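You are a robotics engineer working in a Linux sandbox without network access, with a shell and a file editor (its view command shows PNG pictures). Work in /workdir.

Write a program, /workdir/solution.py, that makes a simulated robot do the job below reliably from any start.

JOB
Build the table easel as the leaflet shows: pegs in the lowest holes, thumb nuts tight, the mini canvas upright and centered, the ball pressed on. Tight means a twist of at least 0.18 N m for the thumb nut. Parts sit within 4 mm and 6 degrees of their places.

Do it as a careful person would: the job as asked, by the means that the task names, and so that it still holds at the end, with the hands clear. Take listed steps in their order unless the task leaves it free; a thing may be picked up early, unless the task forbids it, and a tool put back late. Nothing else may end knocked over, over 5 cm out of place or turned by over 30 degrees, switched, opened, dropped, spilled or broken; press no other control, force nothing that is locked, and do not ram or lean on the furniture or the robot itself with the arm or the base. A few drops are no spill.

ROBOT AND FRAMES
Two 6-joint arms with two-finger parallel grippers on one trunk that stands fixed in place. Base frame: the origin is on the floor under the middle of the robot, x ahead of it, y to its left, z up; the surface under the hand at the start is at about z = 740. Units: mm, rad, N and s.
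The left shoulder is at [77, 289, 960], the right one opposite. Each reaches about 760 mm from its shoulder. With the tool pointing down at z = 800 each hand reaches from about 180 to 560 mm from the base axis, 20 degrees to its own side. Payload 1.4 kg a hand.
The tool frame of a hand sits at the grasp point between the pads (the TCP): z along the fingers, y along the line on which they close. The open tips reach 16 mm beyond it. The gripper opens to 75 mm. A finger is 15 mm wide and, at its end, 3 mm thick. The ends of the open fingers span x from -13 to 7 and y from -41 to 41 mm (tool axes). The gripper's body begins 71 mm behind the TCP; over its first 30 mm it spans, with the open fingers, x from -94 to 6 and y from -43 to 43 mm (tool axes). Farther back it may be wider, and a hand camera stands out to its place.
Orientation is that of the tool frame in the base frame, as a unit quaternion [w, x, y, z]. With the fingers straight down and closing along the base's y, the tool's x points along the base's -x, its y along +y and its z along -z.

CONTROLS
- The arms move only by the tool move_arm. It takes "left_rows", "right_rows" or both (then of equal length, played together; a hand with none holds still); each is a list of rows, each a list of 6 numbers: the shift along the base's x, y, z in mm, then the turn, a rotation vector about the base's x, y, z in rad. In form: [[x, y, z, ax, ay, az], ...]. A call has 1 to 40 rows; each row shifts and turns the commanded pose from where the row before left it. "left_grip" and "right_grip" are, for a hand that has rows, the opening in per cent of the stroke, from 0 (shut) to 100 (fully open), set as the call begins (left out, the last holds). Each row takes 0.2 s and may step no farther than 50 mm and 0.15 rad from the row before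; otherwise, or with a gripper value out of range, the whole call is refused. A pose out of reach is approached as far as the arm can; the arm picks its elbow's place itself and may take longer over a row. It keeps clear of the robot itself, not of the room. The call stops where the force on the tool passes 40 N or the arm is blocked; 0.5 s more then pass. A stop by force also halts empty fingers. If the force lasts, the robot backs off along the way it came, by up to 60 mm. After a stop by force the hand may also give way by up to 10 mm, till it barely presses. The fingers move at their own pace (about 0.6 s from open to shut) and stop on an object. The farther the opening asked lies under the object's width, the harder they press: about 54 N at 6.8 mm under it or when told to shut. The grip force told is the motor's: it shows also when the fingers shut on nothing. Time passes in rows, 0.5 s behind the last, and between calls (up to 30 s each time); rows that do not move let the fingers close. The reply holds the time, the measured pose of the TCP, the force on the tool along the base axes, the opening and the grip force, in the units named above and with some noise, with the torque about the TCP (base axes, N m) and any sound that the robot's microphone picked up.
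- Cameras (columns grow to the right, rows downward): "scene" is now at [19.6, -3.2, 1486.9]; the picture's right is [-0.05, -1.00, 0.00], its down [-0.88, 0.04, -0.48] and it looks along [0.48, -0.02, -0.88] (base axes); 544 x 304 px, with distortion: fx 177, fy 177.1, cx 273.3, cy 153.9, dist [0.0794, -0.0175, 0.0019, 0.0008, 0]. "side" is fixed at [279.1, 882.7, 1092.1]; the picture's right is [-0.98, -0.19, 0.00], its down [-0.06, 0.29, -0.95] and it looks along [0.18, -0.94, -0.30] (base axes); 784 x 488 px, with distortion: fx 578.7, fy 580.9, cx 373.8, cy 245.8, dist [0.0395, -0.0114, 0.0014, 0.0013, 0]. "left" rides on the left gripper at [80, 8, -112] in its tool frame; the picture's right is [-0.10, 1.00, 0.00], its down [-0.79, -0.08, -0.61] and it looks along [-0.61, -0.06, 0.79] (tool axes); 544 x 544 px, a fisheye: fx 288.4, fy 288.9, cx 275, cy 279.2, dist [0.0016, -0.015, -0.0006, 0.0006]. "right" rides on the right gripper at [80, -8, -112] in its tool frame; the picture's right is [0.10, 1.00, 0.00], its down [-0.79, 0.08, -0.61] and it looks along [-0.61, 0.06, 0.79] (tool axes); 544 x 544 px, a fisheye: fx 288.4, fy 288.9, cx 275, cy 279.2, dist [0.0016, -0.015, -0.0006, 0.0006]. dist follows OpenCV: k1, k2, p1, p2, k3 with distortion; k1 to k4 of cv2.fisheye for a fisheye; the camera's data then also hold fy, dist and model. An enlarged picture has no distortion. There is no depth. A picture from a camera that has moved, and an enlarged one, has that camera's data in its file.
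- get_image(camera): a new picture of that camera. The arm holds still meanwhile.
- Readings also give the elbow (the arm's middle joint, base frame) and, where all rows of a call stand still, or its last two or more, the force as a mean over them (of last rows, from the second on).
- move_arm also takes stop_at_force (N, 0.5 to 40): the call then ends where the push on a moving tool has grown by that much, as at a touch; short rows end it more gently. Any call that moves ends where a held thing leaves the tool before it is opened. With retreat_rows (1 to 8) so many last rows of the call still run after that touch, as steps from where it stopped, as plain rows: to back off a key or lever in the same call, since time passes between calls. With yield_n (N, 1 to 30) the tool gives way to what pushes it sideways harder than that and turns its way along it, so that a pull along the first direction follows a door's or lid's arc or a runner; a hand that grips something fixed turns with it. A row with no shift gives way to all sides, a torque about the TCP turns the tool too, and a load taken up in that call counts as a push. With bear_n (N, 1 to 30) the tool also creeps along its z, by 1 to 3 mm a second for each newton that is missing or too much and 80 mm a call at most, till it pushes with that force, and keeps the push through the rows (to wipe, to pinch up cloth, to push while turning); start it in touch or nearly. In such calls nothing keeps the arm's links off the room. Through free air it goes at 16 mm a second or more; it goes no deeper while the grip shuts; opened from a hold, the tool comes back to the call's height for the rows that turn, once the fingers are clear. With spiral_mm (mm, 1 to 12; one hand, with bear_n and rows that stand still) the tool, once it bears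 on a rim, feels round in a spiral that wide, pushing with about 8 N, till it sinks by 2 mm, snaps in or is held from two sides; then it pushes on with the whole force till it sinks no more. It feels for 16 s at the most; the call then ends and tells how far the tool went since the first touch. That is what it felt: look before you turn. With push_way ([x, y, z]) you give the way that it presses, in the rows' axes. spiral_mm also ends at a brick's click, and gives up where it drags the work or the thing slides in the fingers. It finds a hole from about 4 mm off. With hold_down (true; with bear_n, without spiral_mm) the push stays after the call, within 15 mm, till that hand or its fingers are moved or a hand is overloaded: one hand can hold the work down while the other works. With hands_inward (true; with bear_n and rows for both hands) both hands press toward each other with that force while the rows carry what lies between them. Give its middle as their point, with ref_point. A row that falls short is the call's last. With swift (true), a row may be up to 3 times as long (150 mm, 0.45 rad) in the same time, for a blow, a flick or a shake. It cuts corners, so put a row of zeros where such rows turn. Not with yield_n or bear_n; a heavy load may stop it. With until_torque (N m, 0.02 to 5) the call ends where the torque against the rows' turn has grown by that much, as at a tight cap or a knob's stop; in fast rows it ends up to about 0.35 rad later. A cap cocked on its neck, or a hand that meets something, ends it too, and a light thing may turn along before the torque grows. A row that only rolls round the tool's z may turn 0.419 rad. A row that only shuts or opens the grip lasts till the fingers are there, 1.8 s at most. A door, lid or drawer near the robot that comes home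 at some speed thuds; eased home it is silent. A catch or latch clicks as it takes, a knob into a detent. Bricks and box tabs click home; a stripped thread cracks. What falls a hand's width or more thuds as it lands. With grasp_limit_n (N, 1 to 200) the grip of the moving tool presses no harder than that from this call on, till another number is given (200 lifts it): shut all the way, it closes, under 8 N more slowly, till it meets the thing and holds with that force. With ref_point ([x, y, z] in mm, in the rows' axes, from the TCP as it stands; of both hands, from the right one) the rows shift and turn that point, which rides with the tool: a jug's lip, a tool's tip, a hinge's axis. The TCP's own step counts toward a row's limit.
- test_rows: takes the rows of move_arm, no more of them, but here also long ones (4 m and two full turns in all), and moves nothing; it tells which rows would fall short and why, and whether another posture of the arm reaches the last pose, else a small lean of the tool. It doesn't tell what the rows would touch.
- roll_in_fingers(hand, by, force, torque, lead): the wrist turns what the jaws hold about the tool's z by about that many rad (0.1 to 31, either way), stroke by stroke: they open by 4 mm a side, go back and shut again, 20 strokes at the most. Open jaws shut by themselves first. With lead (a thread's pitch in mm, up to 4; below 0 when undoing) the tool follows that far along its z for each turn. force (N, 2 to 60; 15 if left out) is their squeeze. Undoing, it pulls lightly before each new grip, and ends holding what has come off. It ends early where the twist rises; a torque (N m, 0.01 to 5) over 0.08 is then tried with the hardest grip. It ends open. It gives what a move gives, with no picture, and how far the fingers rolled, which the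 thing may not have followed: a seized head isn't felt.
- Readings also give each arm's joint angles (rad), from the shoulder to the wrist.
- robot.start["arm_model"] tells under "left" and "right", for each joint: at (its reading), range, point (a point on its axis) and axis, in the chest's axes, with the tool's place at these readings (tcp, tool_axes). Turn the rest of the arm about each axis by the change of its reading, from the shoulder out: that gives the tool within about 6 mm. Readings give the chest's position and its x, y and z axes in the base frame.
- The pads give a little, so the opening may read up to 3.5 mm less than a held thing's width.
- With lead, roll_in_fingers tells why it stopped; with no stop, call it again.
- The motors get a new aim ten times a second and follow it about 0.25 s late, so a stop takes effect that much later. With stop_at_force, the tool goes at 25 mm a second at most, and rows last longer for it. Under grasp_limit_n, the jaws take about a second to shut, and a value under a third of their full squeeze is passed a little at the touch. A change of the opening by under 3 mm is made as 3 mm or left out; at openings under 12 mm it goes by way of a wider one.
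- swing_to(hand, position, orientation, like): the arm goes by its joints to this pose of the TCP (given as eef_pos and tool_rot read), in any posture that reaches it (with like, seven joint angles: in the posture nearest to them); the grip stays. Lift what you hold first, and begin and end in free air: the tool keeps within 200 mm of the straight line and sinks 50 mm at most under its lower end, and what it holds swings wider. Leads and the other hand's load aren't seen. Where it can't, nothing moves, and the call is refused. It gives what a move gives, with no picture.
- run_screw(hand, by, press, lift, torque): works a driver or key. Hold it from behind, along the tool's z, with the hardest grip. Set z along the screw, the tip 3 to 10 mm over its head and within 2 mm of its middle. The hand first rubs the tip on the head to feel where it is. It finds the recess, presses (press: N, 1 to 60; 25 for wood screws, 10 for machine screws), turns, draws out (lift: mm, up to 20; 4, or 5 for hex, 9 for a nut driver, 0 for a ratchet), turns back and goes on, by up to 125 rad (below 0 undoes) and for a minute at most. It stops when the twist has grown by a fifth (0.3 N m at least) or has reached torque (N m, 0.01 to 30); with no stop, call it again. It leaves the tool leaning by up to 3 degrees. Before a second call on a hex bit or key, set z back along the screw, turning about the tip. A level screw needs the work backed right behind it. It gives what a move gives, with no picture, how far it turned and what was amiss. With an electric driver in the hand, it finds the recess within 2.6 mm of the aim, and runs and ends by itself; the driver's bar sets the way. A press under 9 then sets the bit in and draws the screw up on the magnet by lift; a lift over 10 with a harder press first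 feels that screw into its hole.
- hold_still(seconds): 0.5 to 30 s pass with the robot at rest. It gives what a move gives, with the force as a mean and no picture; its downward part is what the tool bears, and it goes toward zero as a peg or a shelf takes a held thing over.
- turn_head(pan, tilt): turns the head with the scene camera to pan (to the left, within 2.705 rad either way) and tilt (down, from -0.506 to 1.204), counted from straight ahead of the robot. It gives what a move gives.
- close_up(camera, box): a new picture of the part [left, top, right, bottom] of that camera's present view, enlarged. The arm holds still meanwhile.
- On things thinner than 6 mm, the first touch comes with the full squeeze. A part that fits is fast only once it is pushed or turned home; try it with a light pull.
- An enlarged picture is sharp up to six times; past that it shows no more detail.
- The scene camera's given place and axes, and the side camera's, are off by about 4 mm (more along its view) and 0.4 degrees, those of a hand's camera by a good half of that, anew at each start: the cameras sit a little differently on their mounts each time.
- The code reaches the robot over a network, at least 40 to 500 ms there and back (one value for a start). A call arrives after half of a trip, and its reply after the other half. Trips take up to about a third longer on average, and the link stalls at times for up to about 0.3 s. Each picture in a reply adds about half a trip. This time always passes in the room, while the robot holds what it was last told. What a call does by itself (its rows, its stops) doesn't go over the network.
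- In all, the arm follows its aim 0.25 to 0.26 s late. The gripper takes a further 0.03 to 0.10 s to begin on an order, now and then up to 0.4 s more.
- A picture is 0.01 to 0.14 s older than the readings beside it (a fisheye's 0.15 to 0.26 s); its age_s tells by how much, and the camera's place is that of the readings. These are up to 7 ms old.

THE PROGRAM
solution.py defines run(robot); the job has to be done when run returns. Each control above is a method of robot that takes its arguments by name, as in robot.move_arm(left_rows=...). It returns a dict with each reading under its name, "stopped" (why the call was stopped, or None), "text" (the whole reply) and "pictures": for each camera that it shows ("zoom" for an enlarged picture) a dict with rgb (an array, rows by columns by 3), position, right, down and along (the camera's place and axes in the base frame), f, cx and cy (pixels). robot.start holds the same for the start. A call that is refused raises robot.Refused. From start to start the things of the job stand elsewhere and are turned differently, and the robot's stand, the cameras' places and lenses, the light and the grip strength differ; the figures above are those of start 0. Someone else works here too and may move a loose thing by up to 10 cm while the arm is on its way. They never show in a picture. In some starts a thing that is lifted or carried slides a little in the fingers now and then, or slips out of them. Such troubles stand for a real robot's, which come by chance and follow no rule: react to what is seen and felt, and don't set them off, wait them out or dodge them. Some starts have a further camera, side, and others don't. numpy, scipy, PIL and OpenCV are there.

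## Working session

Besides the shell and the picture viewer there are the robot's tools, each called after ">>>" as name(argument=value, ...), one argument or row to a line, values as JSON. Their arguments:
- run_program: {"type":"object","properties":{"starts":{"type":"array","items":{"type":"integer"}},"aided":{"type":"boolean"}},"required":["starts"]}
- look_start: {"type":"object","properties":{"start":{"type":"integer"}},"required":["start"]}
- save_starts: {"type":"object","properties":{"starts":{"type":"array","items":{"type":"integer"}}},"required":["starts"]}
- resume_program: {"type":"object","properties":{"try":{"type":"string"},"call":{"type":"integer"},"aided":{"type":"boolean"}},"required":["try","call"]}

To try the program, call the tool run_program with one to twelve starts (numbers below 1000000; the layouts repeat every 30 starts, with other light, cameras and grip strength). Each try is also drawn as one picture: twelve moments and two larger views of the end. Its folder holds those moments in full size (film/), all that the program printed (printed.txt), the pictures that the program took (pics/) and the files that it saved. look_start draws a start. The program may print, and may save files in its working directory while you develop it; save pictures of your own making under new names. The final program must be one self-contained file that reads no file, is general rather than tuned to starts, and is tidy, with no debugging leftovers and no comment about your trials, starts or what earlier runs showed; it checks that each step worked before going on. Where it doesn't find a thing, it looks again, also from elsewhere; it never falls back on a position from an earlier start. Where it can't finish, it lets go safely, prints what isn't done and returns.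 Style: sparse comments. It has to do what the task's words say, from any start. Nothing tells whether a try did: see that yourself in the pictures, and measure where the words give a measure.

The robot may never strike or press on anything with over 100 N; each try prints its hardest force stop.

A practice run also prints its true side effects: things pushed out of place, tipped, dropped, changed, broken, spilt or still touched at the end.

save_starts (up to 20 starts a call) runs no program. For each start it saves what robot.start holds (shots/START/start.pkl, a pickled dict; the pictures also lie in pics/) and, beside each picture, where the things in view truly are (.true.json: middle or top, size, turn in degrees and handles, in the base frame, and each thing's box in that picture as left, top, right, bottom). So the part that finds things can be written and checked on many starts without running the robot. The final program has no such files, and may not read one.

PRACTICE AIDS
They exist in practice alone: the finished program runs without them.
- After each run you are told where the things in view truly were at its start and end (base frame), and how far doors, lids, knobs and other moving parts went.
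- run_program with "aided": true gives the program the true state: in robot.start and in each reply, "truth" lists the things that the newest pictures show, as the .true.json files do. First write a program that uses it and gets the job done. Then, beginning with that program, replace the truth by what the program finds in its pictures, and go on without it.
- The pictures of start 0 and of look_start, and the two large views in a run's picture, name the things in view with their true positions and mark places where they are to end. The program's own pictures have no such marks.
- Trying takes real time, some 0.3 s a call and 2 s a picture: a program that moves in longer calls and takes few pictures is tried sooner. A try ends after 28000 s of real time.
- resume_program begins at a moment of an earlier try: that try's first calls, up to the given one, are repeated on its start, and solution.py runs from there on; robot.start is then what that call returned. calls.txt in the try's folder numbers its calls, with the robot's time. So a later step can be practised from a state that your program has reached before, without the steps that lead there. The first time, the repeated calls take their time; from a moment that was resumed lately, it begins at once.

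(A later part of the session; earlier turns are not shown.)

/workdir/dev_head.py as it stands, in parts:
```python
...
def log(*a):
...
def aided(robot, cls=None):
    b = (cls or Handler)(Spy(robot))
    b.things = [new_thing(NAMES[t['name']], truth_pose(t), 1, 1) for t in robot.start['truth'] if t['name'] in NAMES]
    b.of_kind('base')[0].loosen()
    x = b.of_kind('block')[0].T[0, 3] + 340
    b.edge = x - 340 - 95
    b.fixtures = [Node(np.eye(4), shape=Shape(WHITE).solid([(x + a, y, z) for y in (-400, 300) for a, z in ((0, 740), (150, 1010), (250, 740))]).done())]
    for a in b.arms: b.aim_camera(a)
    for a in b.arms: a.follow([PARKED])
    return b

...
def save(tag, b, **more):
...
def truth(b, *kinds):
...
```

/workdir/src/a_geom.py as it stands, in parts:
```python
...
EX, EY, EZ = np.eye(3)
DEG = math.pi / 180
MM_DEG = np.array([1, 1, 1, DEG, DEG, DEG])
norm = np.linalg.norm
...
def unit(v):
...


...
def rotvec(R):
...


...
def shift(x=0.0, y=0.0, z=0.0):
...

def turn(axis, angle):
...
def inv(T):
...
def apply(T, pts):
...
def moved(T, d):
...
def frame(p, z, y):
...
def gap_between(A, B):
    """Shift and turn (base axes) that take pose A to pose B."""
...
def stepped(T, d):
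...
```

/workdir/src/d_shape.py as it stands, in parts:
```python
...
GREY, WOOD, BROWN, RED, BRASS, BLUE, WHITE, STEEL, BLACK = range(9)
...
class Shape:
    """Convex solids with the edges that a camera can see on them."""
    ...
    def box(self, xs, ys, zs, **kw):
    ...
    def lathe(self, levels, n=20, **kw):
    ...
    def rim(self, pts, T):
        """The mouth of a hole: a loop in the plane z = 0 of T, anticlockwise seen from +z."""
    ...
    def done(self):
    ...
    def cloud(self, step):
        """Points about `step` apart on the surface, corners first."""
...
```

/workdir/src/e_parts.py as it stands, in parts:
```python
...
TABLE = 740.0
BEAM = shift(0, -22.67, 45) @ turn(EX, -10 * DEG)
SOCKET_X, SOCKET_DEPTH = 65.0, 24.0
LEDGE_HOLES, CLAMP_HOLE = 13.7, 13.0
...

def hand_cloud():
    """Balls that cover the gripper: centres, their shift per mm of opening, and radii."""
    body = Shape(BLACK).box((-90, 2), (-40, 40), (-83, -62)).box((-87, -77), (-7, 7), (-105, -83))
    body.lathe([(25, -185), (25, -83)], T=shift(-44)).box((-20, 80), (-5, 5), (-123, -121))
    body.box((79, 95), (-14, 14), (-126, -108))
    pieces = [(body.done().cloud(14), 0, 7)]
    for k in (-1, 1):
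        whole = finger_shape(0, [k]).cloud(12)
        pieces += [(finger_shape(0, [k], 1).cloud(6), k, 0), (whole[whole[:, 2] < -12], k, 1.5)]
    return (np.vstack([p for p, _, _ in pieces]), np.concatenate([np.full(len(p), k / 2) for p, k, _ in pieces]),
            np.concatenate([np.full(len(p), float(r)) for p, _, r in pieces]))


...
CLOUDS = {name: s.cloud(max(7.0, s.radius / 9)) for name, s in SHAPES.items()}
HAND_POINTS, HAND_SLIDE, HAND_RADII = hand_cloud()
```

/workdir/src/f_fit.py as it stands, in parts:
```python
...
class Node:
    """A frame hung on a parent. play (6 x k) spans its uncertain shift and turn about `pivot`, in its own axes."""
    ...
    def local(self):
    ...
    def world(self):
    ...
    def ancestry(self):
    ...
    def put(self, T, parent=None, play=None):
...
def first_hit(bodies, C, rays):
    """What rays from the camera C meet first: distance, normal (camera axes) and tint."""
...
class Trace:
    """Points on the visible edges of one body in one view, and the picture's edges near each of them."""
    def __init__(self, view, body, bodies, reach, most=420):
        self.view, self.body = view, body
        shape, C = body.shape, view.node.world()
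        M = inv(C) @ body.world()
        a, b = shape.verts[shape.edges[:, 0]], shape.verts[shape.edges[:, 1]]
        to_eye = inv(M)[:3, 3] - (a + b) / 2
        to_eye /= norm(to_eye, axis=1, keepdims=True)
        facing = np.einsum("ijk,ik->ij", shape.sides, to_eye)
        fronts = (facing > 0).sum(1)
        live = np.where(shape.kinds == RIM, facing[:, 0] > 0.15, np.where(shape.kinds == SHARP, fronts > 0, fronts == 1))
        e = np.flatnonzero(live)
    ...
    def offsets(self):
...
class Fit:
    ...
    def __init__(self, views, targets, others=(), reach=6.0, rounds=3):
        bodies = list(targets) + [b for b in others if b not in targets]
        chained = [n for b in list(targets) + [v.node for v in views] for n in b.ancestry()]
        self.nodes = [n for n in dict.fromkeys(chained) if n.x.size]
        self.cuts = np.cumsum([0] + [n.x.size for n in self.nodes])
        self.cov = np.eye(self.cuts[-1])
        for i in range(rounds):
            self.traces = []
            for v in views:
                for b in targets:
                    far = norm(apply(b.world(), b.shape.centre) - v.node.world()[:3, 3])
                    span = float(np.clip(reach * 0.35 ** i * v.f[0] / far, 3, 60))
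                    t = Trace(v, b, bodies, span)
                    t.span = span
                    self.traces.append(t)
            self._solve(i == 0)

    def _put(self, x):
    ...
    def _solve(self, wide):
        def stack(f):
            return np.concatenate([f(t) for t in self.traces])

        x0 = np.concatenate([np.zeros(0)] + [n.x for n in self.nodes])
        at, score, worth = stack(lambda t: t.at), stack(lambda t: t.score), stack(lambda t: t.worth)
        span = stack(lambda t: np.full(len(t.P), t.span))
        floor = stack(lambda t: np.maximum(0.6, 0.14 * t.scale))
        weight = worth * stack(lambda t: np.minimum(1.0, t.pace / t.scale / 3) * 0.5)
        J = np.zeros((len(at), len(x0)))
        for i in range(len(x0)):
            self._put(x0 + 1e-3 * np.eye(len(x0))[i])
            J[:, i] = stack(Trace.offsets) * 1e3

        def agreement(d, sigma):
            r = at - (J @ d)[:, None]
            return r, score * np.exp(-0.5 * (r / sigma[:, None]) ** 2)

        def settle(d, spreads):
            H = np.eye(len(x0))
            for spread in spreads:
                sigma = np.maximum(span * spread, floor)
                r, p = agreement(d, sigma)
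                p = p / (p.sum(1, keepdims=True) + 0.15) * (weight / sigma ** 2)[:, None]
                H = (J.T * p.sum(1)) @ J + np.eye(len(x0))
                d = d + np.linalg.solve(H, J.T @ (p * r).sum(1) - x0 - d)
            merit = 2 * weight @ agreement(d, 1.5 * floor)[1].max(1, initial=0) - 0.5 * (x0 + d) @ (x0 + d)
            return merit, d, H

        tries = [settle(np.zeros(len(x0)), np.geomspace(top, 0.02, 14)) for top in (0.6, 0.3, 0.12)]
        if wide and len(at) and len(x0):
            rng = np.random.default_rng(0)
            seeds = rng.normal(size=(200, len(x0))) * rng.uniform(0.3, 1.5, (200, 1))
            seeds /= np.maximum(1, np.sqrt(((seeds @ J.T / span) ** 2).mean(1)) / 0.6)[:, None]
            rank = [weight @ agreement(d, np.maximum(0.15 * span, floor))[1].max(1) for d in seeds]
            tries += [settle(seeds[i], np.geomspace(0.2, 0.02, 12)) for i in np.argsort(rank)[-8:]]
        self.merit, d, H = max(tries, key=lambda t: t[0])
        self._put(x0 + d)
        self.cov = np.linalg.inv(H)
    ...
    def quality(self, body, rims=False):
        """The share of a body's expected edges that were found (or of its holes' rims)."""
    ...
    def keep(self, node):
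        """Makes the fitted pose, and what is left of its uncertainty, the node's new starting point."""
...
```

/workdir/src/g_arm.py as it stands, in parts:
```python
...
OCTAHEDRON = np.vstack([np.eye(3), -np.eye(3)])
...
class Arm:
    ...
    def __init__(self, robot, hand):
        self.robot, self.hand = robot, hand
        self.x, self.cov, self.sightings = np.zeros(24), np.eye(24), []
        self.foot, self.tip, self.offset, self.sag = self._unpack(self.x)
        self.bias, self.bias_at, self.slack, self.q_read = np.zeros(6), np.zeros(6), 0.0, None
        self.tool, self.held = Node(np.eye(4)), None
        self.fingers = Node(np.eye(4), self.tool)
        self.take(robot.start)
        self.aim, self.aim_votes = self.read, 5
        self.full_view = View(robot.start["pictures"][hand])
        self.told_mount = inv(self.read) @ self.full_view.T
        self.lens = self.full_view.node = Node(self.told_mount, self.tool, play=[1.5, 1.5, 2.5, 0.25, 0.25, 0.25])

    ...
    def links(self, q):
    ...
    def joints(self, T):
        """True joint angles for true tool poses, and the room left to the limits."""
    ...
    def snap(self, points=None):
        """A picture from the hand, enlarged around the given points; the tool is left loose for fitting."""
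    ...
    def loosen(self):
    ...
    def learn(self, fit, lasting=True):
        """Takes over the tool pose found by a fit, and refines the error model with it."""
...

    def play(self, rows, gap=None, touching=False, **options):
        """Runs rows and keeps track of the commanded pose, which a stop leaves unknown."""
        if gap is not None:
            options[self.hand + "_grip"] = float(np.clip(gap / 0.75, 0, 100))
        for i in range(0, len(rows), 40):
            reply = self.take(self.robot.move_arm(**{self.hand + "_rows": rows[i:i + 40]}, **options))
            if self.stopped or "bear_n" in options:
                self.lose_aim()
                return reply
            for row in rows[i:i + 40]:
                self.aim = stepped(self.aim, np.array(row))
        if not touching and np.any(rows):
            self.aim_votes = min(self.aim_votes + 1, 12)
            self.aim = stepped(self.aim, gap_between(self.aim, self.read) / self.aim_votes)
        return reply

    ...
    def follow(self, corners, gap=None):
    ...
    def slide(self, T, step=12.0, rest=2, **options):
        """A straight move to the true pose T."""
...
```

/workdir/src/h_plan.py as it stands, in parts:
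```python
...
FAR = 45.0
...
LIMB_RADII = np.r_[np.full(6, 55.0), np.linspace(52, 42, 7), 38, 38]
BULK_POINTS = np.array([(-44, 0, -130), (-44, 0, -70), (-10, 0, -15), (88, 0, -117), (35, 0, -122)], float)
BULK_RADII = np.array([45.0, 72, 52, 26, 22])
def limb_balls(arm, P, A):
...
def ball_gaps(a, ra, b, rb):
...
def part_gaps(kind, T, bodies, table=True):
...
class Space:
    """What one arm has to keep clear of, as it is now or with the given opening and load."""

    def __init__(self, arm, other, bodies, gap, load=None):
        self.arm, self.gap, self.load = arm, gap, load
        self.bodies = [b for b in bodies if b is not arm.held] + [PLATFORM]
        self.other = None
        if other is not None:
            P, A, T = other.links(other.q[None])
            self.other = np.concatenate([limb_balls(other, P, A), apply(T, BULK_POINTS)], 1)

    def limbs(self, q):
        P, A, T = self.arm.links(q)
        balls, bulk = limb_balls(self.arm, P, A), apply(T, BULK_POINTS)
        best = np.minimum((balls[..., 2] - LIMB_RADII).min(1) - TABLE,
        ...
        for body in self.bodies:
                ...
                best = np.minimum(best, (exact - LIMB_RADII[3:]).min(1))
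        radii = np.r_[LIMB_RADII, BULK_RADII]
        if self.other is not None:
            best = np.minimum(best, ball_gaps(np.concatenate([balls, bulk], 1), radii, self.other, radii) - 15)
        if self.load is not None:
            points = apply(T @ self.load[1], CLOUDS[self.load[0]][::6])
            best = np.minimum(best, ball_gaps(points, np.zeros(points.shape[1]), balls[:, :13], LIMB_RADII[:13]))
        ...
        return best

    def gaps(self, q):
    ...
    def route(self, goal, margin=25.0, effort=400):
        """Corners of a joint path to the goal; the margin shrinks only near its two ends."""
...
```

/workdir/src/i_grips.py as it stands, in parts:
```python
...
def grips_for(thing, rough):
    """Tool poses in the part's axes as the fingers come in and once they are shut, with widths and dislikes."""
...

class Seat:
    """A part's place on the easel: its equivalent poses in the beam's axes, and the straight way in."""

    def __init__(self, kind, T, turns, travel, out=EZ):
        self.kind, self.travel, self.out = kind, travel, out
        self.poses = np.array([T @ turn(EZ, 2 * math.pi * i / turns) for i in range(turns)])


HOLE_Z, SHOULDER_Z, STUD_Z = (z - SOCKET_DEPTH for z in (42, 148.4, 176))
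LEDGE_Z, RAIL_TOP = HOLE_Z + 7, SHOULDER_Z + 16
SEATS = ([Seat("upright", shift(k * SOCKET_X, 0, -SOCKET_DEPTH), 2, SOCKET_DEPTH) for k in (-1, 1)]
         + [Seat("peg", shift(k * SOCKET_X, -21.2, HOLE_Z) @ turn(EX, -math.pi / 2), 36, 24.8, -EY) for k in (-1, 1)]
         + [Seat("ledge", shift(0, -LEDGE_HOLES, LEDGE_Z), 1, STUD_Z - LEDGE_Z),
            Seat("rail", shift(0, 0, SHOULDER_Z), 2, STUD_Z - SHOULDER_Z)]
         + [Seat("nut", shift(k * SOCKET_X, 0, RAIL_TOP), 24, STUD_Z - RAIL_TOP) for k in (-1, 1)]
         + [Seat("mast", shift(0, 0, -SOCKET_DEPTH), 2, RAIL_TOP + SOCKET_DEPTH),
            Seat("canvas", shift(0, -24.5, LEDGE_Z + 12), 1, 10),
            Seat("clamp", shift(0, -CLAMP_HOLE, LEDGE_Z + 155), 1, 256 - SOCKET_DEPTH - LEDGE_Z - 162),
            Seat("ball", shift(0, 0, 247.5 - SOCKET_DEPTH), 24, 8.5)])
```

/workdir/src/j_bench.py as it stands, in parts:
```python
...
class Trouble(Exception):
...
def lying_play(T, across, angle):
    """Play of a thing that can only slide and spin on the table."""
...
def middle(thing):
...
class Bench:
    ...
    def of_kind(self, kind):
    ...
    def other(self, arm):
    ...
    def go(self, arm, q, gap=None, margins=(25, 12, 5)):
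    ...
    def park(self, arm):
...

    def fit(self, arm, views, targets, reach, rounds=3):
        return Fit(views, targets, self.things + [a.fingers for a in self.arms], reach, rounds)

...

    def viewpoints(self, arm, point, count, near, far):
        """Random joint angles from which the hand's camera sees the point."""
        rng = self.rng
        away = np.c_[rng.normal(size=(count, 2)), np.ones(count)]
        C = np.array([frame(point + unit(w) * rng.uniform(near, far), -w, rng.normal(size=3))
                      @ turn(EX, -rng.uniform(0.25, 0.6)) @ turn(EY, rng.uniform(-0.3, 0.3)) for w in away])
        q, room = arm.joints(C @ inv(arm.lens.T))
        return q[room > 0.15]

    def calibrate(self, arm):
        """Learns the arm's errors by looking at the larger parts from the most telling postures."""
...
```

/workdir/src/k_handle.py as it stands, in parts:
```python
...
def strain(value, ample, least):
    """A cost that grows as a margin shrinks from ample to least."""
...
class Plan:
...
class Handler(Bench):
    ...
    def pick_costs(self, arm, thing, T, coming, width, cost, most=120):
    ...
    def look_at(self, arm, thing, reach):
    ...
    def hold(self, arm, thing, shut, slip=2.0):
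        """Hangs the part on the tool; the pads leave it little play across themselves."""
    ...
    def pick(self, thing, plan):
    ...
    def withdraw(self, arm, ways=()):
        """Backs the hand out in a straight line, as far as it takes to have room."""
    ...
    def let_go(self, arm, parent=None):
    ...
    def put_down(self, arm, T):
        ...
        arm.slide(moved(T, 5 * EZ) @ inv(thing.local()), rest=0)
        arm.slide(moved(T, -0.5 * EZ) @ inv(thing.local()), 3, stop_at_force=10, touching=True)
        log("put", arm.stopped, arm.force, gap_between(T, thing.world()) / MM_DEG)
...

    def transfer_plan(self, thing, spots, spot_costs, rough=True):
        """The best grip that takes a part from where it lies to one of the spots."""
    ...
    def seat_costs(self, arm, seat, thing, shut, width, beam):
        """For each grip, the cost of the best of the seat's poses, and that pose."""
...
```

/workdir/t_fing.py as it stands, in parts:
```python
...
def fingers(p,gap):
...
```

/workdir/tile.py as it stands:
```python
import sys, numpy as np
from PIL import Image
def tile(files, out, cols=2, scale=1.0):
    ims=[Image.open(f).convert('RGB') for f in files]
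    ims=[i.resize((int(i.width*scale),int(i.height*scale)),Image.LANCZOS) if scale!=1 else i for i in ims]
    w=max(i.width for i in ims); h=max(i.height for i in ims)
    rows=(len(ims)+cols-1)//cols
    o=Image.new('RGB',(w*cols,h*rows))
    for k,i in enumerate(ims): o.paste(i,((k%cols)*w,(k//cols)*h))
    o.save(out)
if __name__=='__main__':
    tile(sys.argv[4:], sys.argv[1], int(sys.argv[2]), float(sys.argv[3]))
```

```bash
cd /workdir && cp -r src old/src_0527 && python - <<'E'
import re
def sub(f,a,b,n=1):
    s=open(f).read(); assert a in s,(f,a); open(f,'w').write(s.replace(a,b,n))
# faster Jacobian
sub('src/f_fit.py','''        J = np.zeros((len(at), len(x0)))
        for i in range(len(x0)):
            self._put(x0 + 1e-3 * np.eye(len(x0))[i])
            J[:, i] = stack(Trace.offsets) * 1e3
''','''        J = np.zeros((len(at), len(x0)))
        for node, first in zip(self.nodes, self.cuts):
            for i in range(node.x.size):
                node.x[i] += 1e-3
                J[:, first + i] = stack(lambda t: t.offsets() * 1e3 if node in t.hung_on else np.zeros(len(t.P)))
                node.x[i] -= 1e-3
''')
sub('src/f_fit.py','''        self.view, self.body = view, body
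''','''        self.view, self.body, self.hung_on = view, body, body.ancestry() + view.node.ancestry()
''')
sub('src/f_fit.py','''                    self.traces.append(t)
            self._solve(i == 0)
''','''                    if len(t.P):
                        self.traces.append(t)
            if self.traces:
                self._solve(i == 0)
''')
sub('src/f_fit.py','if wide and len(at) and len(x0):','if wide and len(x0):')
sub('src/e_parts.py','''def hand_cloud():
    """Balls that cover the gripper: centres, their shift per mm of opening, and radii."""
    body = Shape(BLACK).box((-90, 2), (-40, 40), (-83, -62)).box((-87, -77), (-7, 7), (-105, -83))
    body.lathe([(25, -185), (25, -83)], T=shift(-44)).box((-20, 80), (-5, 5), (-123, -121))
    body.box((79, 95), (-14, 14), (-126, -108))
    pieces = [(body.done().cloud(14), 0, 7)]
''','''def hand_cloud():
    """Balls that cover the gripper: centres, their shift per mm of opening, and radii."""
    body = Shape(BLACK).box((-90, 2), (-40, 40), (-83, -62)).box((-87, -77), (-7, 7), (-105, -83))
    body.lathe([(25, -185), (25, -83)], T=shift(-44)).box((-20, 80), (-5, 5), (-123, -121))
    body.box((79, 95), (-14, 14), (-126, -108))
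    pieces = [(body.done().cloud(14), 0, 7)]
''')
sub('src/e_parts.py','''HAND_POINTS, HAND_SLIDE''','''HAND_BODY = Shape(BLACK).box((-98, 7), (-45, 45), (-90, -57)).lathe([(31, -230), (31, -90)], n=8, T=shift(-44)).done()
HAND_POINTS, HAND_SLIDE''')
sub('src/g_arm.py','''        self.fingers = Node(np.eye(4), self.tool)
''','''        self.fingers, self.body = Node(np.eye(4), self.tool), Node(np.eye(4), self.tool, HAND_BODY)
''')
sub('src/g_arm.py','''def play(self, rows, gap=None, touching=False, **options):
        """Runs rows and keeps track of the commanded pose, which a stop leaves unknown."""''','''def play(self, rows, gap=None, trust=0.15, **options):
        """Runs rows and tracks where the command brings the arm to rest; trust is the weight of the last reading."""''')
sub('src/g_arm.py','''        if not touching and np.any(rows):
            self.aim_votes = min(self.aim_votes + 1, 12)
            self.aim = stepped(self.aim, gap_between(self.aim, self.read) / self.aim_votes)
''','''        if trust and np.any(rows):
            self.aim_votes += 1
            self.aim = stepped(self.aim, gap_between(self.aim, self.read) * max(trust, 1 / self.aim_votes))
''')
sub('src/k_handle.py','touching=True','trust=0')
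sub('src/j_bench.py','self.things + [a.fingers for a in self.arms], reach, rounds)','self.things + self.hands(), reach, rounds)')
sub('src/j_bench.py','''    def fit(self, arm, views''','''    def hands(self):
        return [part for arm in self.arms for part in (arm.fingers, arm.body)]

    def fit(self, arm, views''')
sub('src/j_bench.py','''    def viewpoints(self, arm, point, count, near, far):
        """Random joint angles from which the hand's camera sees the point."""
        rng = self.rng
        away = np.c_[rng.normal(size=(count, 2)), np.ones(count)]
        C = np.array([frame(point + unit(w) * rng.uniform(near, far), -w, rng.normal(size=3))
                      @ turn(EX, -rng.uniform(0.25, 0.6)) @ turn(EY, rng.uniform(-0.3, 0.3)) for w in away])
        q, room = arm.joints(C @ inv(arm.lens.T))
''','''    def viewpoints(self, arm, point, count, near, far, rise=1.0):
        """Random joint angles from which the hand's camera sees the point."""
        rng = self.rng
        away = np.c_[rng.normal(size=(count, 2)), np.full(count, rise)]
        away /= norm(away, axis=1, keepdims=True)
        angles = np.c_[np.arctan2(-away[:, 1], -away[:, 0]), np.arccos(-away[:, 2]), rng.uniform(0, 7, count)]
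        aside = np.c_[-rng.uniform(0.25, 0.6, count), rng.uniform(-0.4, 0.4, count)]
        C = np.tile(np.eye(4), (count, 1, 1))
        C[:, :3, :3] = (Rotation.from_euler("ZYZ", angles) * Rotation.from_euler("XY", aside)).as_matrix()
        C[:, :3, 3] = point + away * rng.uniform(near, far, (count, 1))
        q, room = arm.joints(C @ inv(arm.lens.T))
''')
sub('src/h_plan.py','''    def __init__(self, arm, other, bodies, gap, load=None):
''','''    def __init__(self, arm, other, bodies, gap, load=None, other_q=None):
''')
sub('src/h_plan.py','''            P, A, T = other.links(other.q[None])
            self.other = np.concatenate([limb_balls(other, P, A), apply(T, BULK_POINTS)], 1)
''','''            P, A, T = other.links(other.q[None] if other_q is None else other_q)
            self.other = np.concatenate([limb_balls(other, P, A), apply(T, BULK_POINTS)], 1).reshape(1, -1, 3)
            self.other_radii = np.tile(np.r_[LIMB_RADII, BULK_RADII], len(T)) + 15
''')
sub('src/h_plan.py','''        radii = np.r_[LIMB_RADII, BULK_RADII]
        if self.other is not None:
            best = np.minimum(best, ball_gaps(np.concatenate([balls, bulk], 1), radii, self.other, radii) - 15)
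''','''        if self.other is not None:
            best = np.minimum(best, ball_gaps(np.concatenate([balls, bulk], 1), np.r_[LIMB_RADII, BULK_RADII],
                                              self.other, self.other_radii))
''')
sub('src/h_plan.py','self.other, radii) - 15)','self.other, self.other_radii))')
s=open('src/i_grips.py').read()
s=s[:s.index('class Seat:')]+'''class Seat:
    """A part's place on the easel: its equivalent poses in the beam's axes, and the straight way in.

    mouths are the distances from the seat at which its leading point (beam axes, when seated) enters something;
    play is how loosely it sits, about that point.
    """

    def __init__(self, kind, T, turns, lead, mouths, play, travel=None, out=EZ, side=0):
        self.kind, self.lead, self.mouths, self.play = kind, np.array(lead, float), mouths, play
        self.travel, self.out, self.side = travel or mouths[0], out, side
        self.poses = np.array([T @ turn(EZ, 2 * math.pi * i / turns) for i in range(turns)])


def easel_seats():
    hole, shoulder, stud, dowel = (z - SOCKET_DEPTH for z in (42, 148.4, 176, 256))
    ledge, rail_top, foot = hole + 7, shoulder + 16, -SOCKET_DEPTH
    sides = list(enumerate((-SOCKET_X, SOCKET_X)))
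    return ([Seat("upright", shift(x, 0, foot), 2, (x, 0, foot), [SOCKET_DEPTH], (0.15, 0.15, 0.4, 0.7, 0.7, 1), side=i)
             for i, x in sides]
            + [Seat("peg", shift(x, -21.2, hole) @ turn(EX, -math.pi / 2), 36, (x, 16.8, hole), [24.8],
                    (0.3, 0.3, 1.5, 1.5, 1.5, 0), out=-EY, side=i) for i, x in sides]
            + [Seat("ledge", shift(0, -LEDGE_HOLES, ledge), 1, (0, 0, ledge), [shoulder - ledge],
                    (0.7, 0.7, 0.7, 2.5, 0.4, 0.5), stud - ledge),
               Seat("rail", shift(0, 0, shoulder), 2, (0, 0, shoulder), [stud - shoulder], (1.2, 1.5, 0.4, 1, 0.3, 0.7))]
            + [Seat("nut", shift(x, 0, rail_top), 24, (x, 0, rail_top), [stud - rail_top], (1, 1.5, 1.5, 1, 1, 0), side=i)
               for i, x in sides]
            + [Seat("mast", shift(0, 0, foot), 2, (0, 0, foot), [z - foot for z in (rail_top, ledge + 20, 0)],
                    (0.2, 0.2, 0.5, 0.6, 0.5, 0.8)),
               Seat("canvas", shift(0, -24.5, ledge + 12), 1, (0, -24.5, ledge + 12), [8], (2, 1.5, 0.6, 2, 0.3, 0.7)),
               Seat("clamp", shift(0, -CLAMP_HOLE, ledge + 155), 1, (0, 0, ledge + 162), [dowel - 8.5 - ledge - 162, 7],
                    (1.5, 2, 1.5, 2, 1, 2), dowel - ledge - 155),
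               Seat("ball", shift(0, 0, dowel - 8.5), 24, (0, 0, dowel - 8.5), [8.5], (1.5, 2, 1.5, 0, 0, 0))])


SEATS = easel_seats()
'''
open('src/i_grips.py','w').write(s)
E
cat > src/l_mate.py <<'E'


# ---------------------------------------------------------------- putting parts together

class Fitter(Handler):
    def __init__(self, robot):
        super().__init__(robot)
        self.seated, self.eye = {}, None

    def base(self):
        return self.of_kind("base")[0]

    def beam(self):
        return self.base().world() @ BEAM

    def guide(self, seat):
        """The beam's frame as the parts that carry this seat hand it on."""
        def via(kind, side=0):
            host = next(s for s in self.seated if s.kind == kind and s.side == side)
            return self.seated[host].world() @ inv(host.poses[0])

        beam = self.beam()
        if seat.kind in ("peg", "nut"):
            return via("upright", seat.side)
        if seat.kind in ("ledge", "rail"):
            a, b = (apply(via("upright", i), (x, 0, 135)) for i, x in enumerate((-SOCKET_X, SOCKET_X)))
            up = unit((a + b) / 2 - beam[:3, 3])
            return frame((a + b) / 2 - 135 * up, up, np.cross(up, b - a))
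        if seat.kind == "mast":
            return frame(beam[:3, 3], apply(via("rail"), (0, 0, 135)) - beam[:3, 3], beam[:3, 1])
        if seat.kind == "canvas":
            return moved(beam, apply(via("ledge"), seat.lead) - apply(beam, seat.lead))
        return beam if seat.kind == "upright" else via("mast")

    def tool_at(self, arm, seat, P, height, aside=np.zeros(3)):
        return self.guide(seat) @ moved(P, seat.out * height + aside) @ inv(arm.held.local())

    def offset(self, thing, seat, P):
        """How far the part's leading point is from its seat, and the part's turn, in the beam's axes."""
        now = inv(self.guide(seat)) @ thing.world() @ inv(P)
        return np.r_[apply(now, seat.lead) - seat.lead, rotvec(now[:3, :3])]

    def loosen_easel(self):
        base = self.base()
        base.put(base.local(), play=lying_play(base.local(), 1.0, 0.4))
        for seat, thing in self.seated.items():
            thing.put(thing.local(), base).loosen(seat.play, apply(inv(seat.poses[0]), seat.lead))

    def post_eye(self, arm, seat, P, height):
        """Brings the other hand's camera to where it sees the joint across this hand's line of sight."""
        eye, thing = self.other(arm), arm.held
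        spot = apply(self.guide(seat), seat.lead + seat.out * height)
        tools = np.array([self.tool_at(arm, seat, P, h) for h in np.linspace(0, seat.travel + 20, 4)])
        at_work = self.tool_at(arm, seat, P, height + 4)
        stand_ins = [Node(T @ thing.local(), shape=thing.shape) for T in (*tools, at_work)]
        others = [t for t in self.things if t is not thing]
        space = Space(eye, arm, others + stand_ins + self.fixtures, eye.gap, other_q=arm.joints(tools)[0])
        q = self.viewpoints(eye, spot, 4000, 190, 330, 0.5)
        C = eye.links(q)[2] @ eye.lens.T
        rays, own = spot - C[:, :3, 3], unit(spot - (at_work @ arm.lens.T)[:3, 3])
        far = norm(rays, axis=1)
        merit = norm(np.cross(rays, own), axis=1) / far - far / 600 - 0.05 * np.abs(q - eye.q).max(1, initial=0)
        order = np.argsort(-merit)[:400]
        order = order[space.gaps(q[order]) > 28][:60] if len(q) else order
        groups = [[stand_ins[-1]], [self.base(), *self.seated.values()]]
        kinds = [[thing.kind], [t.kind for t in groups[1]]]
        marks = [np.vstack([apply(t.world(), CLOUDS[k]) for t, k in zip(*g)]) for g in zip(groups, kinds)]
        span = thing.shape.radius if seat.kind in ("ledge", "rail") else 0
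        marks = [m[np.argsort(np.maximum(norm(m - spot, axis=1), span * self.rng.uniform(size=len(m))))[:50]] for m in marks]
        hand = [Node(at_work, shape=s) for s in (arm.fingers.shape, HAND_BODY)]
        limbs = limb_balls(arm, *arm.links(arm.joints(at_work[None])[0])[:2])[0]
        for i in order:
            own_fingers = Node(C[i] @ inv(eye.lens.T), shape=eye.fingers.shape)
            shares = [seen_share(C[i], m, others + [stand_ins[-1], own_fingers] + hand, limbs) for m in marks]
            merit[i] += 4 * min(0.4, *shares) + sum(shares) / 2
        for i in sorted(order, key=lambda i: -merit[i])[:4]:
            corners = self.space(eye).route(q[i], 22, 150)
            if corners:
                eye.follow(corners)
                log("eye", len(q), len(order), round(merit[i], 2), round(far[i]), rays[i] / far[i], own)
                self.eye = eye
                return

    def watch(self, arm, seat, thing, height, reach=4.0, arms=None):
        """Measures the part against the easel with both hands' cameras."""
        spot = apply(self.guide(seat), seat.lead + seat.out * height)
        span = 115 if seat.kind in ("ledge", "rail", "canvas") else 62
        arms = arms or [a for a in (arm, self.eye) if a]
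        views = [a.snap(np.vstack([spot + span * OCTAHEDRON, middle(thing) + 20 * OCTAHEDRON])) for a in arms]
        self.loosen_easel()
        if thing is arm.held:
            self.hold(arm, thing, inv(thing.local()), reach / 6)
        targets = list(dict.fromkeys([thing, self.base(), *self.seated.values()]))
        fit = self.fit(arm, views, targets, reach)
        good = fit.quality(thing) > 0.4 and max(fit.quality(t) for t in targets if t is not thing) > 0.5
        log("   watch", seat.kind, [(t.kind, round(float(fit.quality(t)), 2)) for t in targets], [a.tool.play @ a.tool.x / MM_DEG for a in arms])
        show(fit, views)
        self.last_fit = fit
        if good:
            for t in targets:
                fit.keep(t)
            for a in arms:
                a.learn(fit, False)
        for node in fit.nodes:
            node.x[:] = 0
        return good

    def thread(self, arm, seat, P, mouth, bite=4.0):
        """Gets the held part's leading end into a mouth, trying again where it lands on the rim."""
        thing, aside = arm.held, np.zeros(3)
        for attempt in range(12):
            arm.slide(self.tool_at(arm, seat, P, mouth + 7, aside), 6, trust=0.5)
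            if not self.watch(arm, seat, thing, mouth):
                raise Trouble(f"the {thing.kind} can't be made out at the easel")
            log(" hover", self.offset(thing, seat, P) / MM_DEG)
            for height in (4.5, 2.5):
                arm.slide(self.tool_at(arm, seat, P, mouth + height, aside), 3, 1, trust=0.5)
                log("  read", self.offset(thing, seat, P) / MM_DEG)
            arm.slide(self.tool_at(arm, seat, P, mouth - bite, aside), 2, trust=0)
            log("  read", self.offset(thing, seat, P) / MM_DEG, arm.force)
            self.watch(arm, seat, thing, mouth)
            d = self.offset(thing, seat, P)
            log(" landed", d / MM_DEG, "mouth", mouth)
            if d[:3] @ seat.out < mouth - 0.5 * bite:
                return
            arm.slide(moved(arm.T, self.guide(seat)[:3, :3] @ seat.out * 4), 4, 0, trust=0)
            aside = np.cross(seat.out, self.rng.normal(size=3)) * 0.15 * attempt
        raise Trouble(f"the {thing.kind} doesn't go in")

    def release(self, arm, seat, P):
        thing = arm.held
        arm.slide(arm.T, rest=0, trust=0)
        self.let_go(arm, self.base())
        thing.put(thing.local() @ inv(P) @ seat.poses[0], self.base())
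        self.seated[seat] = thing

    def direct_plan(self, seat, things, rough):
        plans = []
        for thing in things:
            coming, shut, width, dislike = grips_for(thing, rough)
            firm, which = np.unique(np.c_[shut.reshape(-1, 16), width].round(2), axis=0, return_inverse=True)
            for arm in self.arms:
                cost, goals = self.seat_costs(arm, seat, thing, firm[:, :16].reshape(-1, 4, 4), firm[:, 16], self.beam())
                cost = self.pick_costs(arm, thing, thing.world(), coming, width, cost[which] + dislike)
                i = cost.argmin()
                plans.append((Plan(cost[i], arm, coming[i], shut[i], width[i], goals[which[i]]), thing))
        return min(plans, key=lambda p: p[0].cost)


def seen_share(C, points, bodies, limbs):
    """The share of the points that a camera at C has in plain view."""
    own = apply(inv(C), points)
    depth = norm(own, axis=1)
    rays, balls = own / depth[:, None], apply(inv(C), limbs)
    along = np.clip(rays @ balls.T, 0, depth[:, None])
    hidden = (norm(rays[:, None] * along[..., None] - balls, axis=-1) < LIMB_RADII).any(1)
    return ((first_hit(bodies, C, rays)[0] > depth - 2) & ~hidden & (rays[:, 2] > 0.65)).mean()
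E
cat >> dev_head.py <<'E'
SHOWN = [0]
def show(fit, views):
    ims = []
    for view in views:
        im = view.rgb.copy()
        for t in fit.traces:
            if t.view is not view: continue
            for p, h in zip(t.uv + t.offsets()[:, None] * t.across, t.hit):
                cv2.circle(im, tuple(int(round(c * 16)) for c in p), 12, (0, 255, 0) if h > .3 else (255, 0, 255), -1, cv2.LINE_AA, 4)
        ims.append(cv2.resize(im, (544, 544)) if im.shape[:2] != (544, 544) else im)
    SHOWN[0] += 1
    cv2.imwrite(f'w{SHOWN[0]:03d}.jpg', np.hstack(ims)[..., ::-1]); log('     shown', SHOWN[0])
E
sed -i 's/(cls or Handler)/(cls or Fitter)/' dev_head.py
cat > x6.py <<'E'
def run(robot):
    b = aided(robot)
    for a in b.arms: b.calibrate(a); b.park(a)
    base = b.of_kind('base')[0]
    spots = np.array([shift(440, 40, TABLE) @ turn(EZ, 60 * DEG)])
    clear = part_gaps('base', spots, [t for t in b.things if t is not base], False)
    plan = b.transfer_plan(base, spots, strain(clear, FAR, 4))
    b.pick(base, plan); b.put_down(plan.arm, plan.goal); b.look_at(plan.arm, base, 8)
    b.park(plan.arm)
    save('0', b)
    for i in (0, 1): do(b, i)

def do(b, n):
    seat = SEATS[n]
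    t = time.process_time()
    plan, thing = b.direct_plan(seat, [t for t in b.of_kind(seat.kind) if t.parent is None], False)
    log('PLAN', seat.kind, plan.arm.hand, plan.cost, time.process_time() - t, plan.shut[:3].round(2).tolist())
    a, P = plan.arm, plan.goal
    b.pick(thing, plan)
    b.go(a, a.joints(b.tool_at(a, seat, P, seat.travel + 15))[0])
    t = time.process_time(); b.post_eye(a, seat, P, seat.mouths[0]); log('eye time', time.process_time() - t)
    t = time.process_time(); b.watch(a, seat, thing, seat.mouths[0], 6); log('watch time', time.process_time() - t)
    for m in seat.mouths: b.thread(a, seat, P, m)
    a.slide(b.tool_at(a, seat, P, -6), 4, trust=0); log('pushed', b.offset(thing, seat, P) / MM_DEG, a.force)
    b.watch(a, seat, thing, 10); log('home', b.offset(thing, seat, P) / MM_DEG)
    b.release(a, seat, P); b.withdraw(a)
    b.watch(a, seat, thing, 10); log('after', b.offset(thing, seat, seat.poses[0]) / MM_DEG)
    if b.eye: b.park(b.eye); b.eye = None
    b.last_fit = None
    log(truth(b, 'base', seat.kind))
    save(f'{n + 1}', b)
E
./build.sh x6.py
```

```text
1582 solution.py
```

>>> run_program(
  starts=[0],
  aided=true,
)

```text
start 0: the program ran to its end; ended at 293 s after 126 calls; force stops 0; side effects: none; picture: runs/014_start0/film.png
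truly, at the start (base frame, mm): easel base middle [558.0, 5.0, 764.0], turned 171.0 degrees; easel upright middle [430.0, 271.0, 748.0], turned 2.0 degrees; ledge peg middle [523.0, -274.0, 747.0], turned -21.0 degrees; easel upright middle [465.0, 286.0, 748.0], turned 0.0 degrees; ledge peg middle [379.0, -59.0, 747.0], turned 47.0 degrees; canvas ledge middle [422.0, -468.0, 750.0], turned 13.0 degrees; cross rail middle [606.0, -391.0, 748.0], turned -120.0 degrees; easel mast middle [350.0, 283.0, 746.0], turned 9.0 degrees; mini canvas middle [553.0, 322.0, 821.0], turned -78.0 degrees; canvas clamp middle [585.0, -148.0, 753.0], turned -62.0 degrees; thumb nut middle [455.0, -226.0, 747.0], turned 110.0 degrees; thumb nut middle [311.0, -239.0, 747.0], turned -123.0 degrees; mast ball middle [330.0, 52.0, 751.0], turned 50.0 degrees; peg holder middle [360.0, -350.0, 755.0], turned -90.0 degrees; canvas holder middle [553.0, 322.0, 755.0], turned -78.0 degrees
truly, at the end (base frame, mm): easel base middle [444.0, 40.0, 764.0], turned 59.0 degrees; easel upright middle [419.0, -21.0, 848.0], turned 59.0 degrees; ledge peg middle [523.0, -274.0, 747.0], turned -21.0 degrees; easel upright middle [486.0, 91.0, 848.0], turned 59.0 degrees; ledge peg middle [379.0, -59.0, 747.0], turned 47.0 degrees; canvas ledge middle [422.0, -468.0, 750.0], turned 13.0 degrees; cross rail middle [606.0, -391.0, 748.0], turned -120.0 degrees; easel mast middle [350.0, 283.0, 746.0], turned 9.0 degrees; mini canvas middle [553.0, 322.0, 821.0], turned -78.0 degrees; canvas clamp middle [585.0, -148.0, 753.0], turned -62.0 degrees; thumb nut middle [455.0, -226.0, 747.0], turned 110.0 degrees; thumb nut middle [311.0, -239.0, 747.0], turned -123.0 degrees; mast ball middle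 [330.0, 52.0, 751.0], turned 50.0 degrees; canvas holder middle [553.0, 322.0, 755.0], turned -78.0 degrees; peg holder middle [360.0, -350.0, 755.0], turned -90.0 degrees; wine charm box middle [380.0, -790.0, 753.0], turned -82.0 degrees
```

```bash
cd /workdir; d=$(ls -d runs/* | tail -1); echo $d; grep -v calibrate $d/log.txt | grep -v shown | cut -c1-260
```

```text
runs/014_start0
look base 0.97 [-0.56 -0.84  0.    0.    0.    0.11] [-0.1  -0.02 -0.21 -0.01 -0.05 -0.  ]
look base 0.97 [ 0.08 -0.65  0.    0.    0.    0.08] [-0.09 -0.2  -0.11  0.05 -0.02 -0.03]
at grip [-0.03 -0.2   1.08 -0.14 -0.06  0.04] None [-4.73  2.77  0.76]
shut 33.8 34 53.9 [ 3.79 -3.05  1.31]
hold base 0.91 [ 0.58  0.12  0.42 -0.16  0.49 -0.08] 33.8
put None [-1.    2.72  2.8 ] [-1.24  1.6   2.43  0.27  0.43  0.07]
look base 0.97 [ 0.73  2.32  0.    0.    0.   -0.16] [ 0.14  0.21  0.2   0.3  -0.02 -0.16]
SAVED 0 call 54
PLAN upright left 3.060092822449328 0.090706269 [[0.0, 1.0, 0.0, 0.0], [0.38, 0.0, -0.92, 11.08], [-0.92, 0.0, -0.38, 129.59]]
look upright 0.94 [-0.42  0.   -0.99 -0.   -0.02 -0.  ] [-0.85 -0.2   2.03 -0.04 -0.04 -0.02]
look upright 0.95 [ 0.19  0.   -0.08  0.    0.02  0.  ] [-0.13 -0.1   0.34 -0.02  0.14 -0.01]
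at grip [ 0.1   0.04  1.66 -0.21 -0.11  0.17] None [-0.18 -0.49  1.45]
shut 15.0 16 53.9 [-1.97  0.46  0.84]
hold upright 0.97 [ 0.21 -1.66  1.22  0.04 -0.15 -0.27] 15.0
eye 806 60 2.73 214 [-0.15  0.42 -0.89] [ 0.76 -0.49 -0.42]
eye time 0.19050720200000004
   watch upright [('upright', 0.93), ('base', 0.97)] [array([ 0.09, -1.92,  0.28,  0.37,  0.02,  0.  ]), array([-0.85,  0.08,  1.6 ,  0.25,  0.64,  0.2 ])]
watch time 0.18267217000000002
   watch upright [('upright', 0.94), ('base', 0.97)] [array([-0.06,  0.34,  0.09,  0.05, -0.03, -0.05]), array([-0.37, -0.27,  0.56,  0.14,  0.08,  0.06])]
 hover [ 1.42 -0.15 31.13  0.37 -0.36  0.28]
  read [ 0.63  0.22 27.84  0.15 -0.17  0.17]
  read [-0.03  0.66 26.18  0.15 -0.11 -0.02]
  read [-0.35  0.31 20.32  0.01  0.1  -0.02] [-1.52  0.51  1.85]
   watch upright [('upright', 0.92), ('base', 0.94)] [array([-0.33, -0.49, -0.23,  0.02,  0.08,  0.01]), array([-0.03,  0.16,  0.14, -0.03,  0.03,  0.01])]
 landed [ 0.25  0.31 20.88  0.06 -0.14  0.18] mouth 24.0
pushed [-1.28 -5.1  -0.97 -1.33  0.47 -0.14] [-4.31  2.79  6.8 ]
   watch upright [('upright', 0.92), ('base', 0.9)] [array([-0.8 , -0.34, -0.28, -0.23,  0.05,  0.02]), array([ 0.46, -0.02, -0.52, -0.21, -0.04,  0.06])]
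home [-0.13  0.14  0.11  0.66  0.13 -0.17]
   watch upright [('upright', 0.94), ('base', 0.93)] [array([ 0.14,  0.6 ,  0.21, -0.43,  0.25,  0.09]), array([-0.33, -0.81, -0.01, -0.17,  0.  ,  0.17])]
after [-0.51 -0.    0.39 -0.56 -0.23  0.21]
[('base', [439.0, 42.0, 764.0], 60.0, 0), ('upright', [415.0, -19.0, 848.0], 60.0, 11), ('upright', [465.0, 286.0, 748.0], 0.0, 90)]
SAVED 1 call 85
PLAN upright left 1.452102247908458 0.026903951000000426 [[0.0, 1.0, 0.0, 0.0], [0.38, 0.0, -0.92, 11.08], [-0.92, 0.0, -0.38, 76.59]]
look upright 0.98 [-0.8   0.   -1.74 -0.   -0.06 -0.  ] [-0.61 -0.04  1.27 -0.04  0.05 -0.02]
look upright 0.99 [ 0.32 -0.    0.44  0.    0.01  0.  ] [ 0.33 -0.09 -0.34 -0.    0.07 -0.01]
at grip [-0.01 -0.42  0.49 -0.5  -0.04  0.3 ] None [-1.66  0.02  1.16]
shut 15.4 16 53.7 [-2.37  0.78  0.96]
hold upright 0.93 [ 0.22 -0.64  1.17  0.27 -0.15 -0.09] 15.4
eye 673 44 2.72 221 [ 0.23  0.79 -0.56] [ 0.83 -0.54 -0.14]
eye time 0.18373263200000078
   watch upright [('upright', 0.91), ('base', 0.9), ('upright', 0.93)] [array([-1.48, -1.51,  0.14,  0.05,  0.7 ,  0.17]), array([ 0.01,  0.28,  2.2 , -0.44,  0.2 ,  0.22])]
watch time 0.21030879300000027
   watch upright [('upright', 0.87), ('base', 0.87), ('upright', 0.93)] [array([ 0.4 ,  0.62,  0.25,  0.07, -0.  ,  0.07]), array([ 0.16, -0.18, -0.32, -0.1 ,  0.03, -0.11])]
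 hover [ 1.57  1.03 32.12  0.36  0.23 -0.14]
  read [ 0.33  1.38 28.12  0.3   0.28 -0.06]
  read [ 0.51  0.75 26.63  0.45 -0.04  0.27]
  read [ 0.5  -5.04 25.57 -1.37 -0.14  0.08] [-2.23  1.2   3.48]
   watch upright [('upright', 0.87), ('base', 0.76), ('upright', 0.94)] [array([ 0.08,  0.47,  0.3 ,  0.04, -0.48, -0.13]), array([ 0.11, -0.02, -0.35,  0.01,  0.01, -0.04])]
 landed [ 2.4  -5.27 26.3  -1.49 -0.21  0.28] mouth 24.0
   watch upright [('upright', 0.87), ('base', 0.83), ('upright', 0.93)] [array([ 0.48,  0.11, -0.02, -0.01,  0.46,  0.11]), array([ 0.01, -0.1 ,  0.07, -0.01,  0.03,  0.  ])]
 hover [-0.2   0.61 29.77 -0.25 -0.05  0.46]
  read [-0.17  0.4  29.43 -0.34  0.23  0.23]
  read [ 1.27  0.05 28.1   0.02 -0.18  0.24]
  read [-0.02 -0.06 19.48 -0.07 -0.07 -0.19] [-1.05  0.66  1.73]
   watch upright [('upright', 0.87), ('base', 0.79), ('upright', 0.94)] [array([-0.34, -0.34, -0.16,  0.13, -0.48, -0.04]), array([-0.16,  0.25, -0.04, -0.07, -0.16, -0.28])]
 landed [ 0.19 -0.26 20.21 -0.3  -0.32  0.14] mouth 24.0
pushed [-0.34 -6.47  0.22 -1.63 -0.08 -0.35] [-5.94  2.57  6.65]
   watch upright [('upright', 0.86), ('base', 0.53), ('upright', 0.29)] [array([-0.22, -0.59, -2.07,  0.28,  0.21,  0.12]), array([-0.54,  0.51,  0.13,  0.14,  0.05, -0.31])]
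home [ 0.32 -4.16  0.72 -1.05 -0.34  0.38]
   watch upright [('upright', 0.88), ('base', 0.49), ('upright', 0.06)] [array([ 0.21, -0.64, -1.34, -0.14, -0.05, -0.07]), array([-0.75, -0.1 ,  0.03,  0.13, -0.18,  0.13])]
after [-0.73 -5.98  1.09 -1.26 -0.16 -0.02]
[('base', [444.0, 40.0, 764.0], 59.0, 0), ('upright', [419.0, -21.0, 848.0], 59.0, 11), ('upright', [486.0, 91.0, 848.0], 59.0, 11)]
SAVED 2 call 126
```

```bash
cd /workdir && python tile.py tmp/a.png 1 1 runs/014_start0/w007.jpg runs/014_start0/w008.jpg
```

```text
(no output)
```

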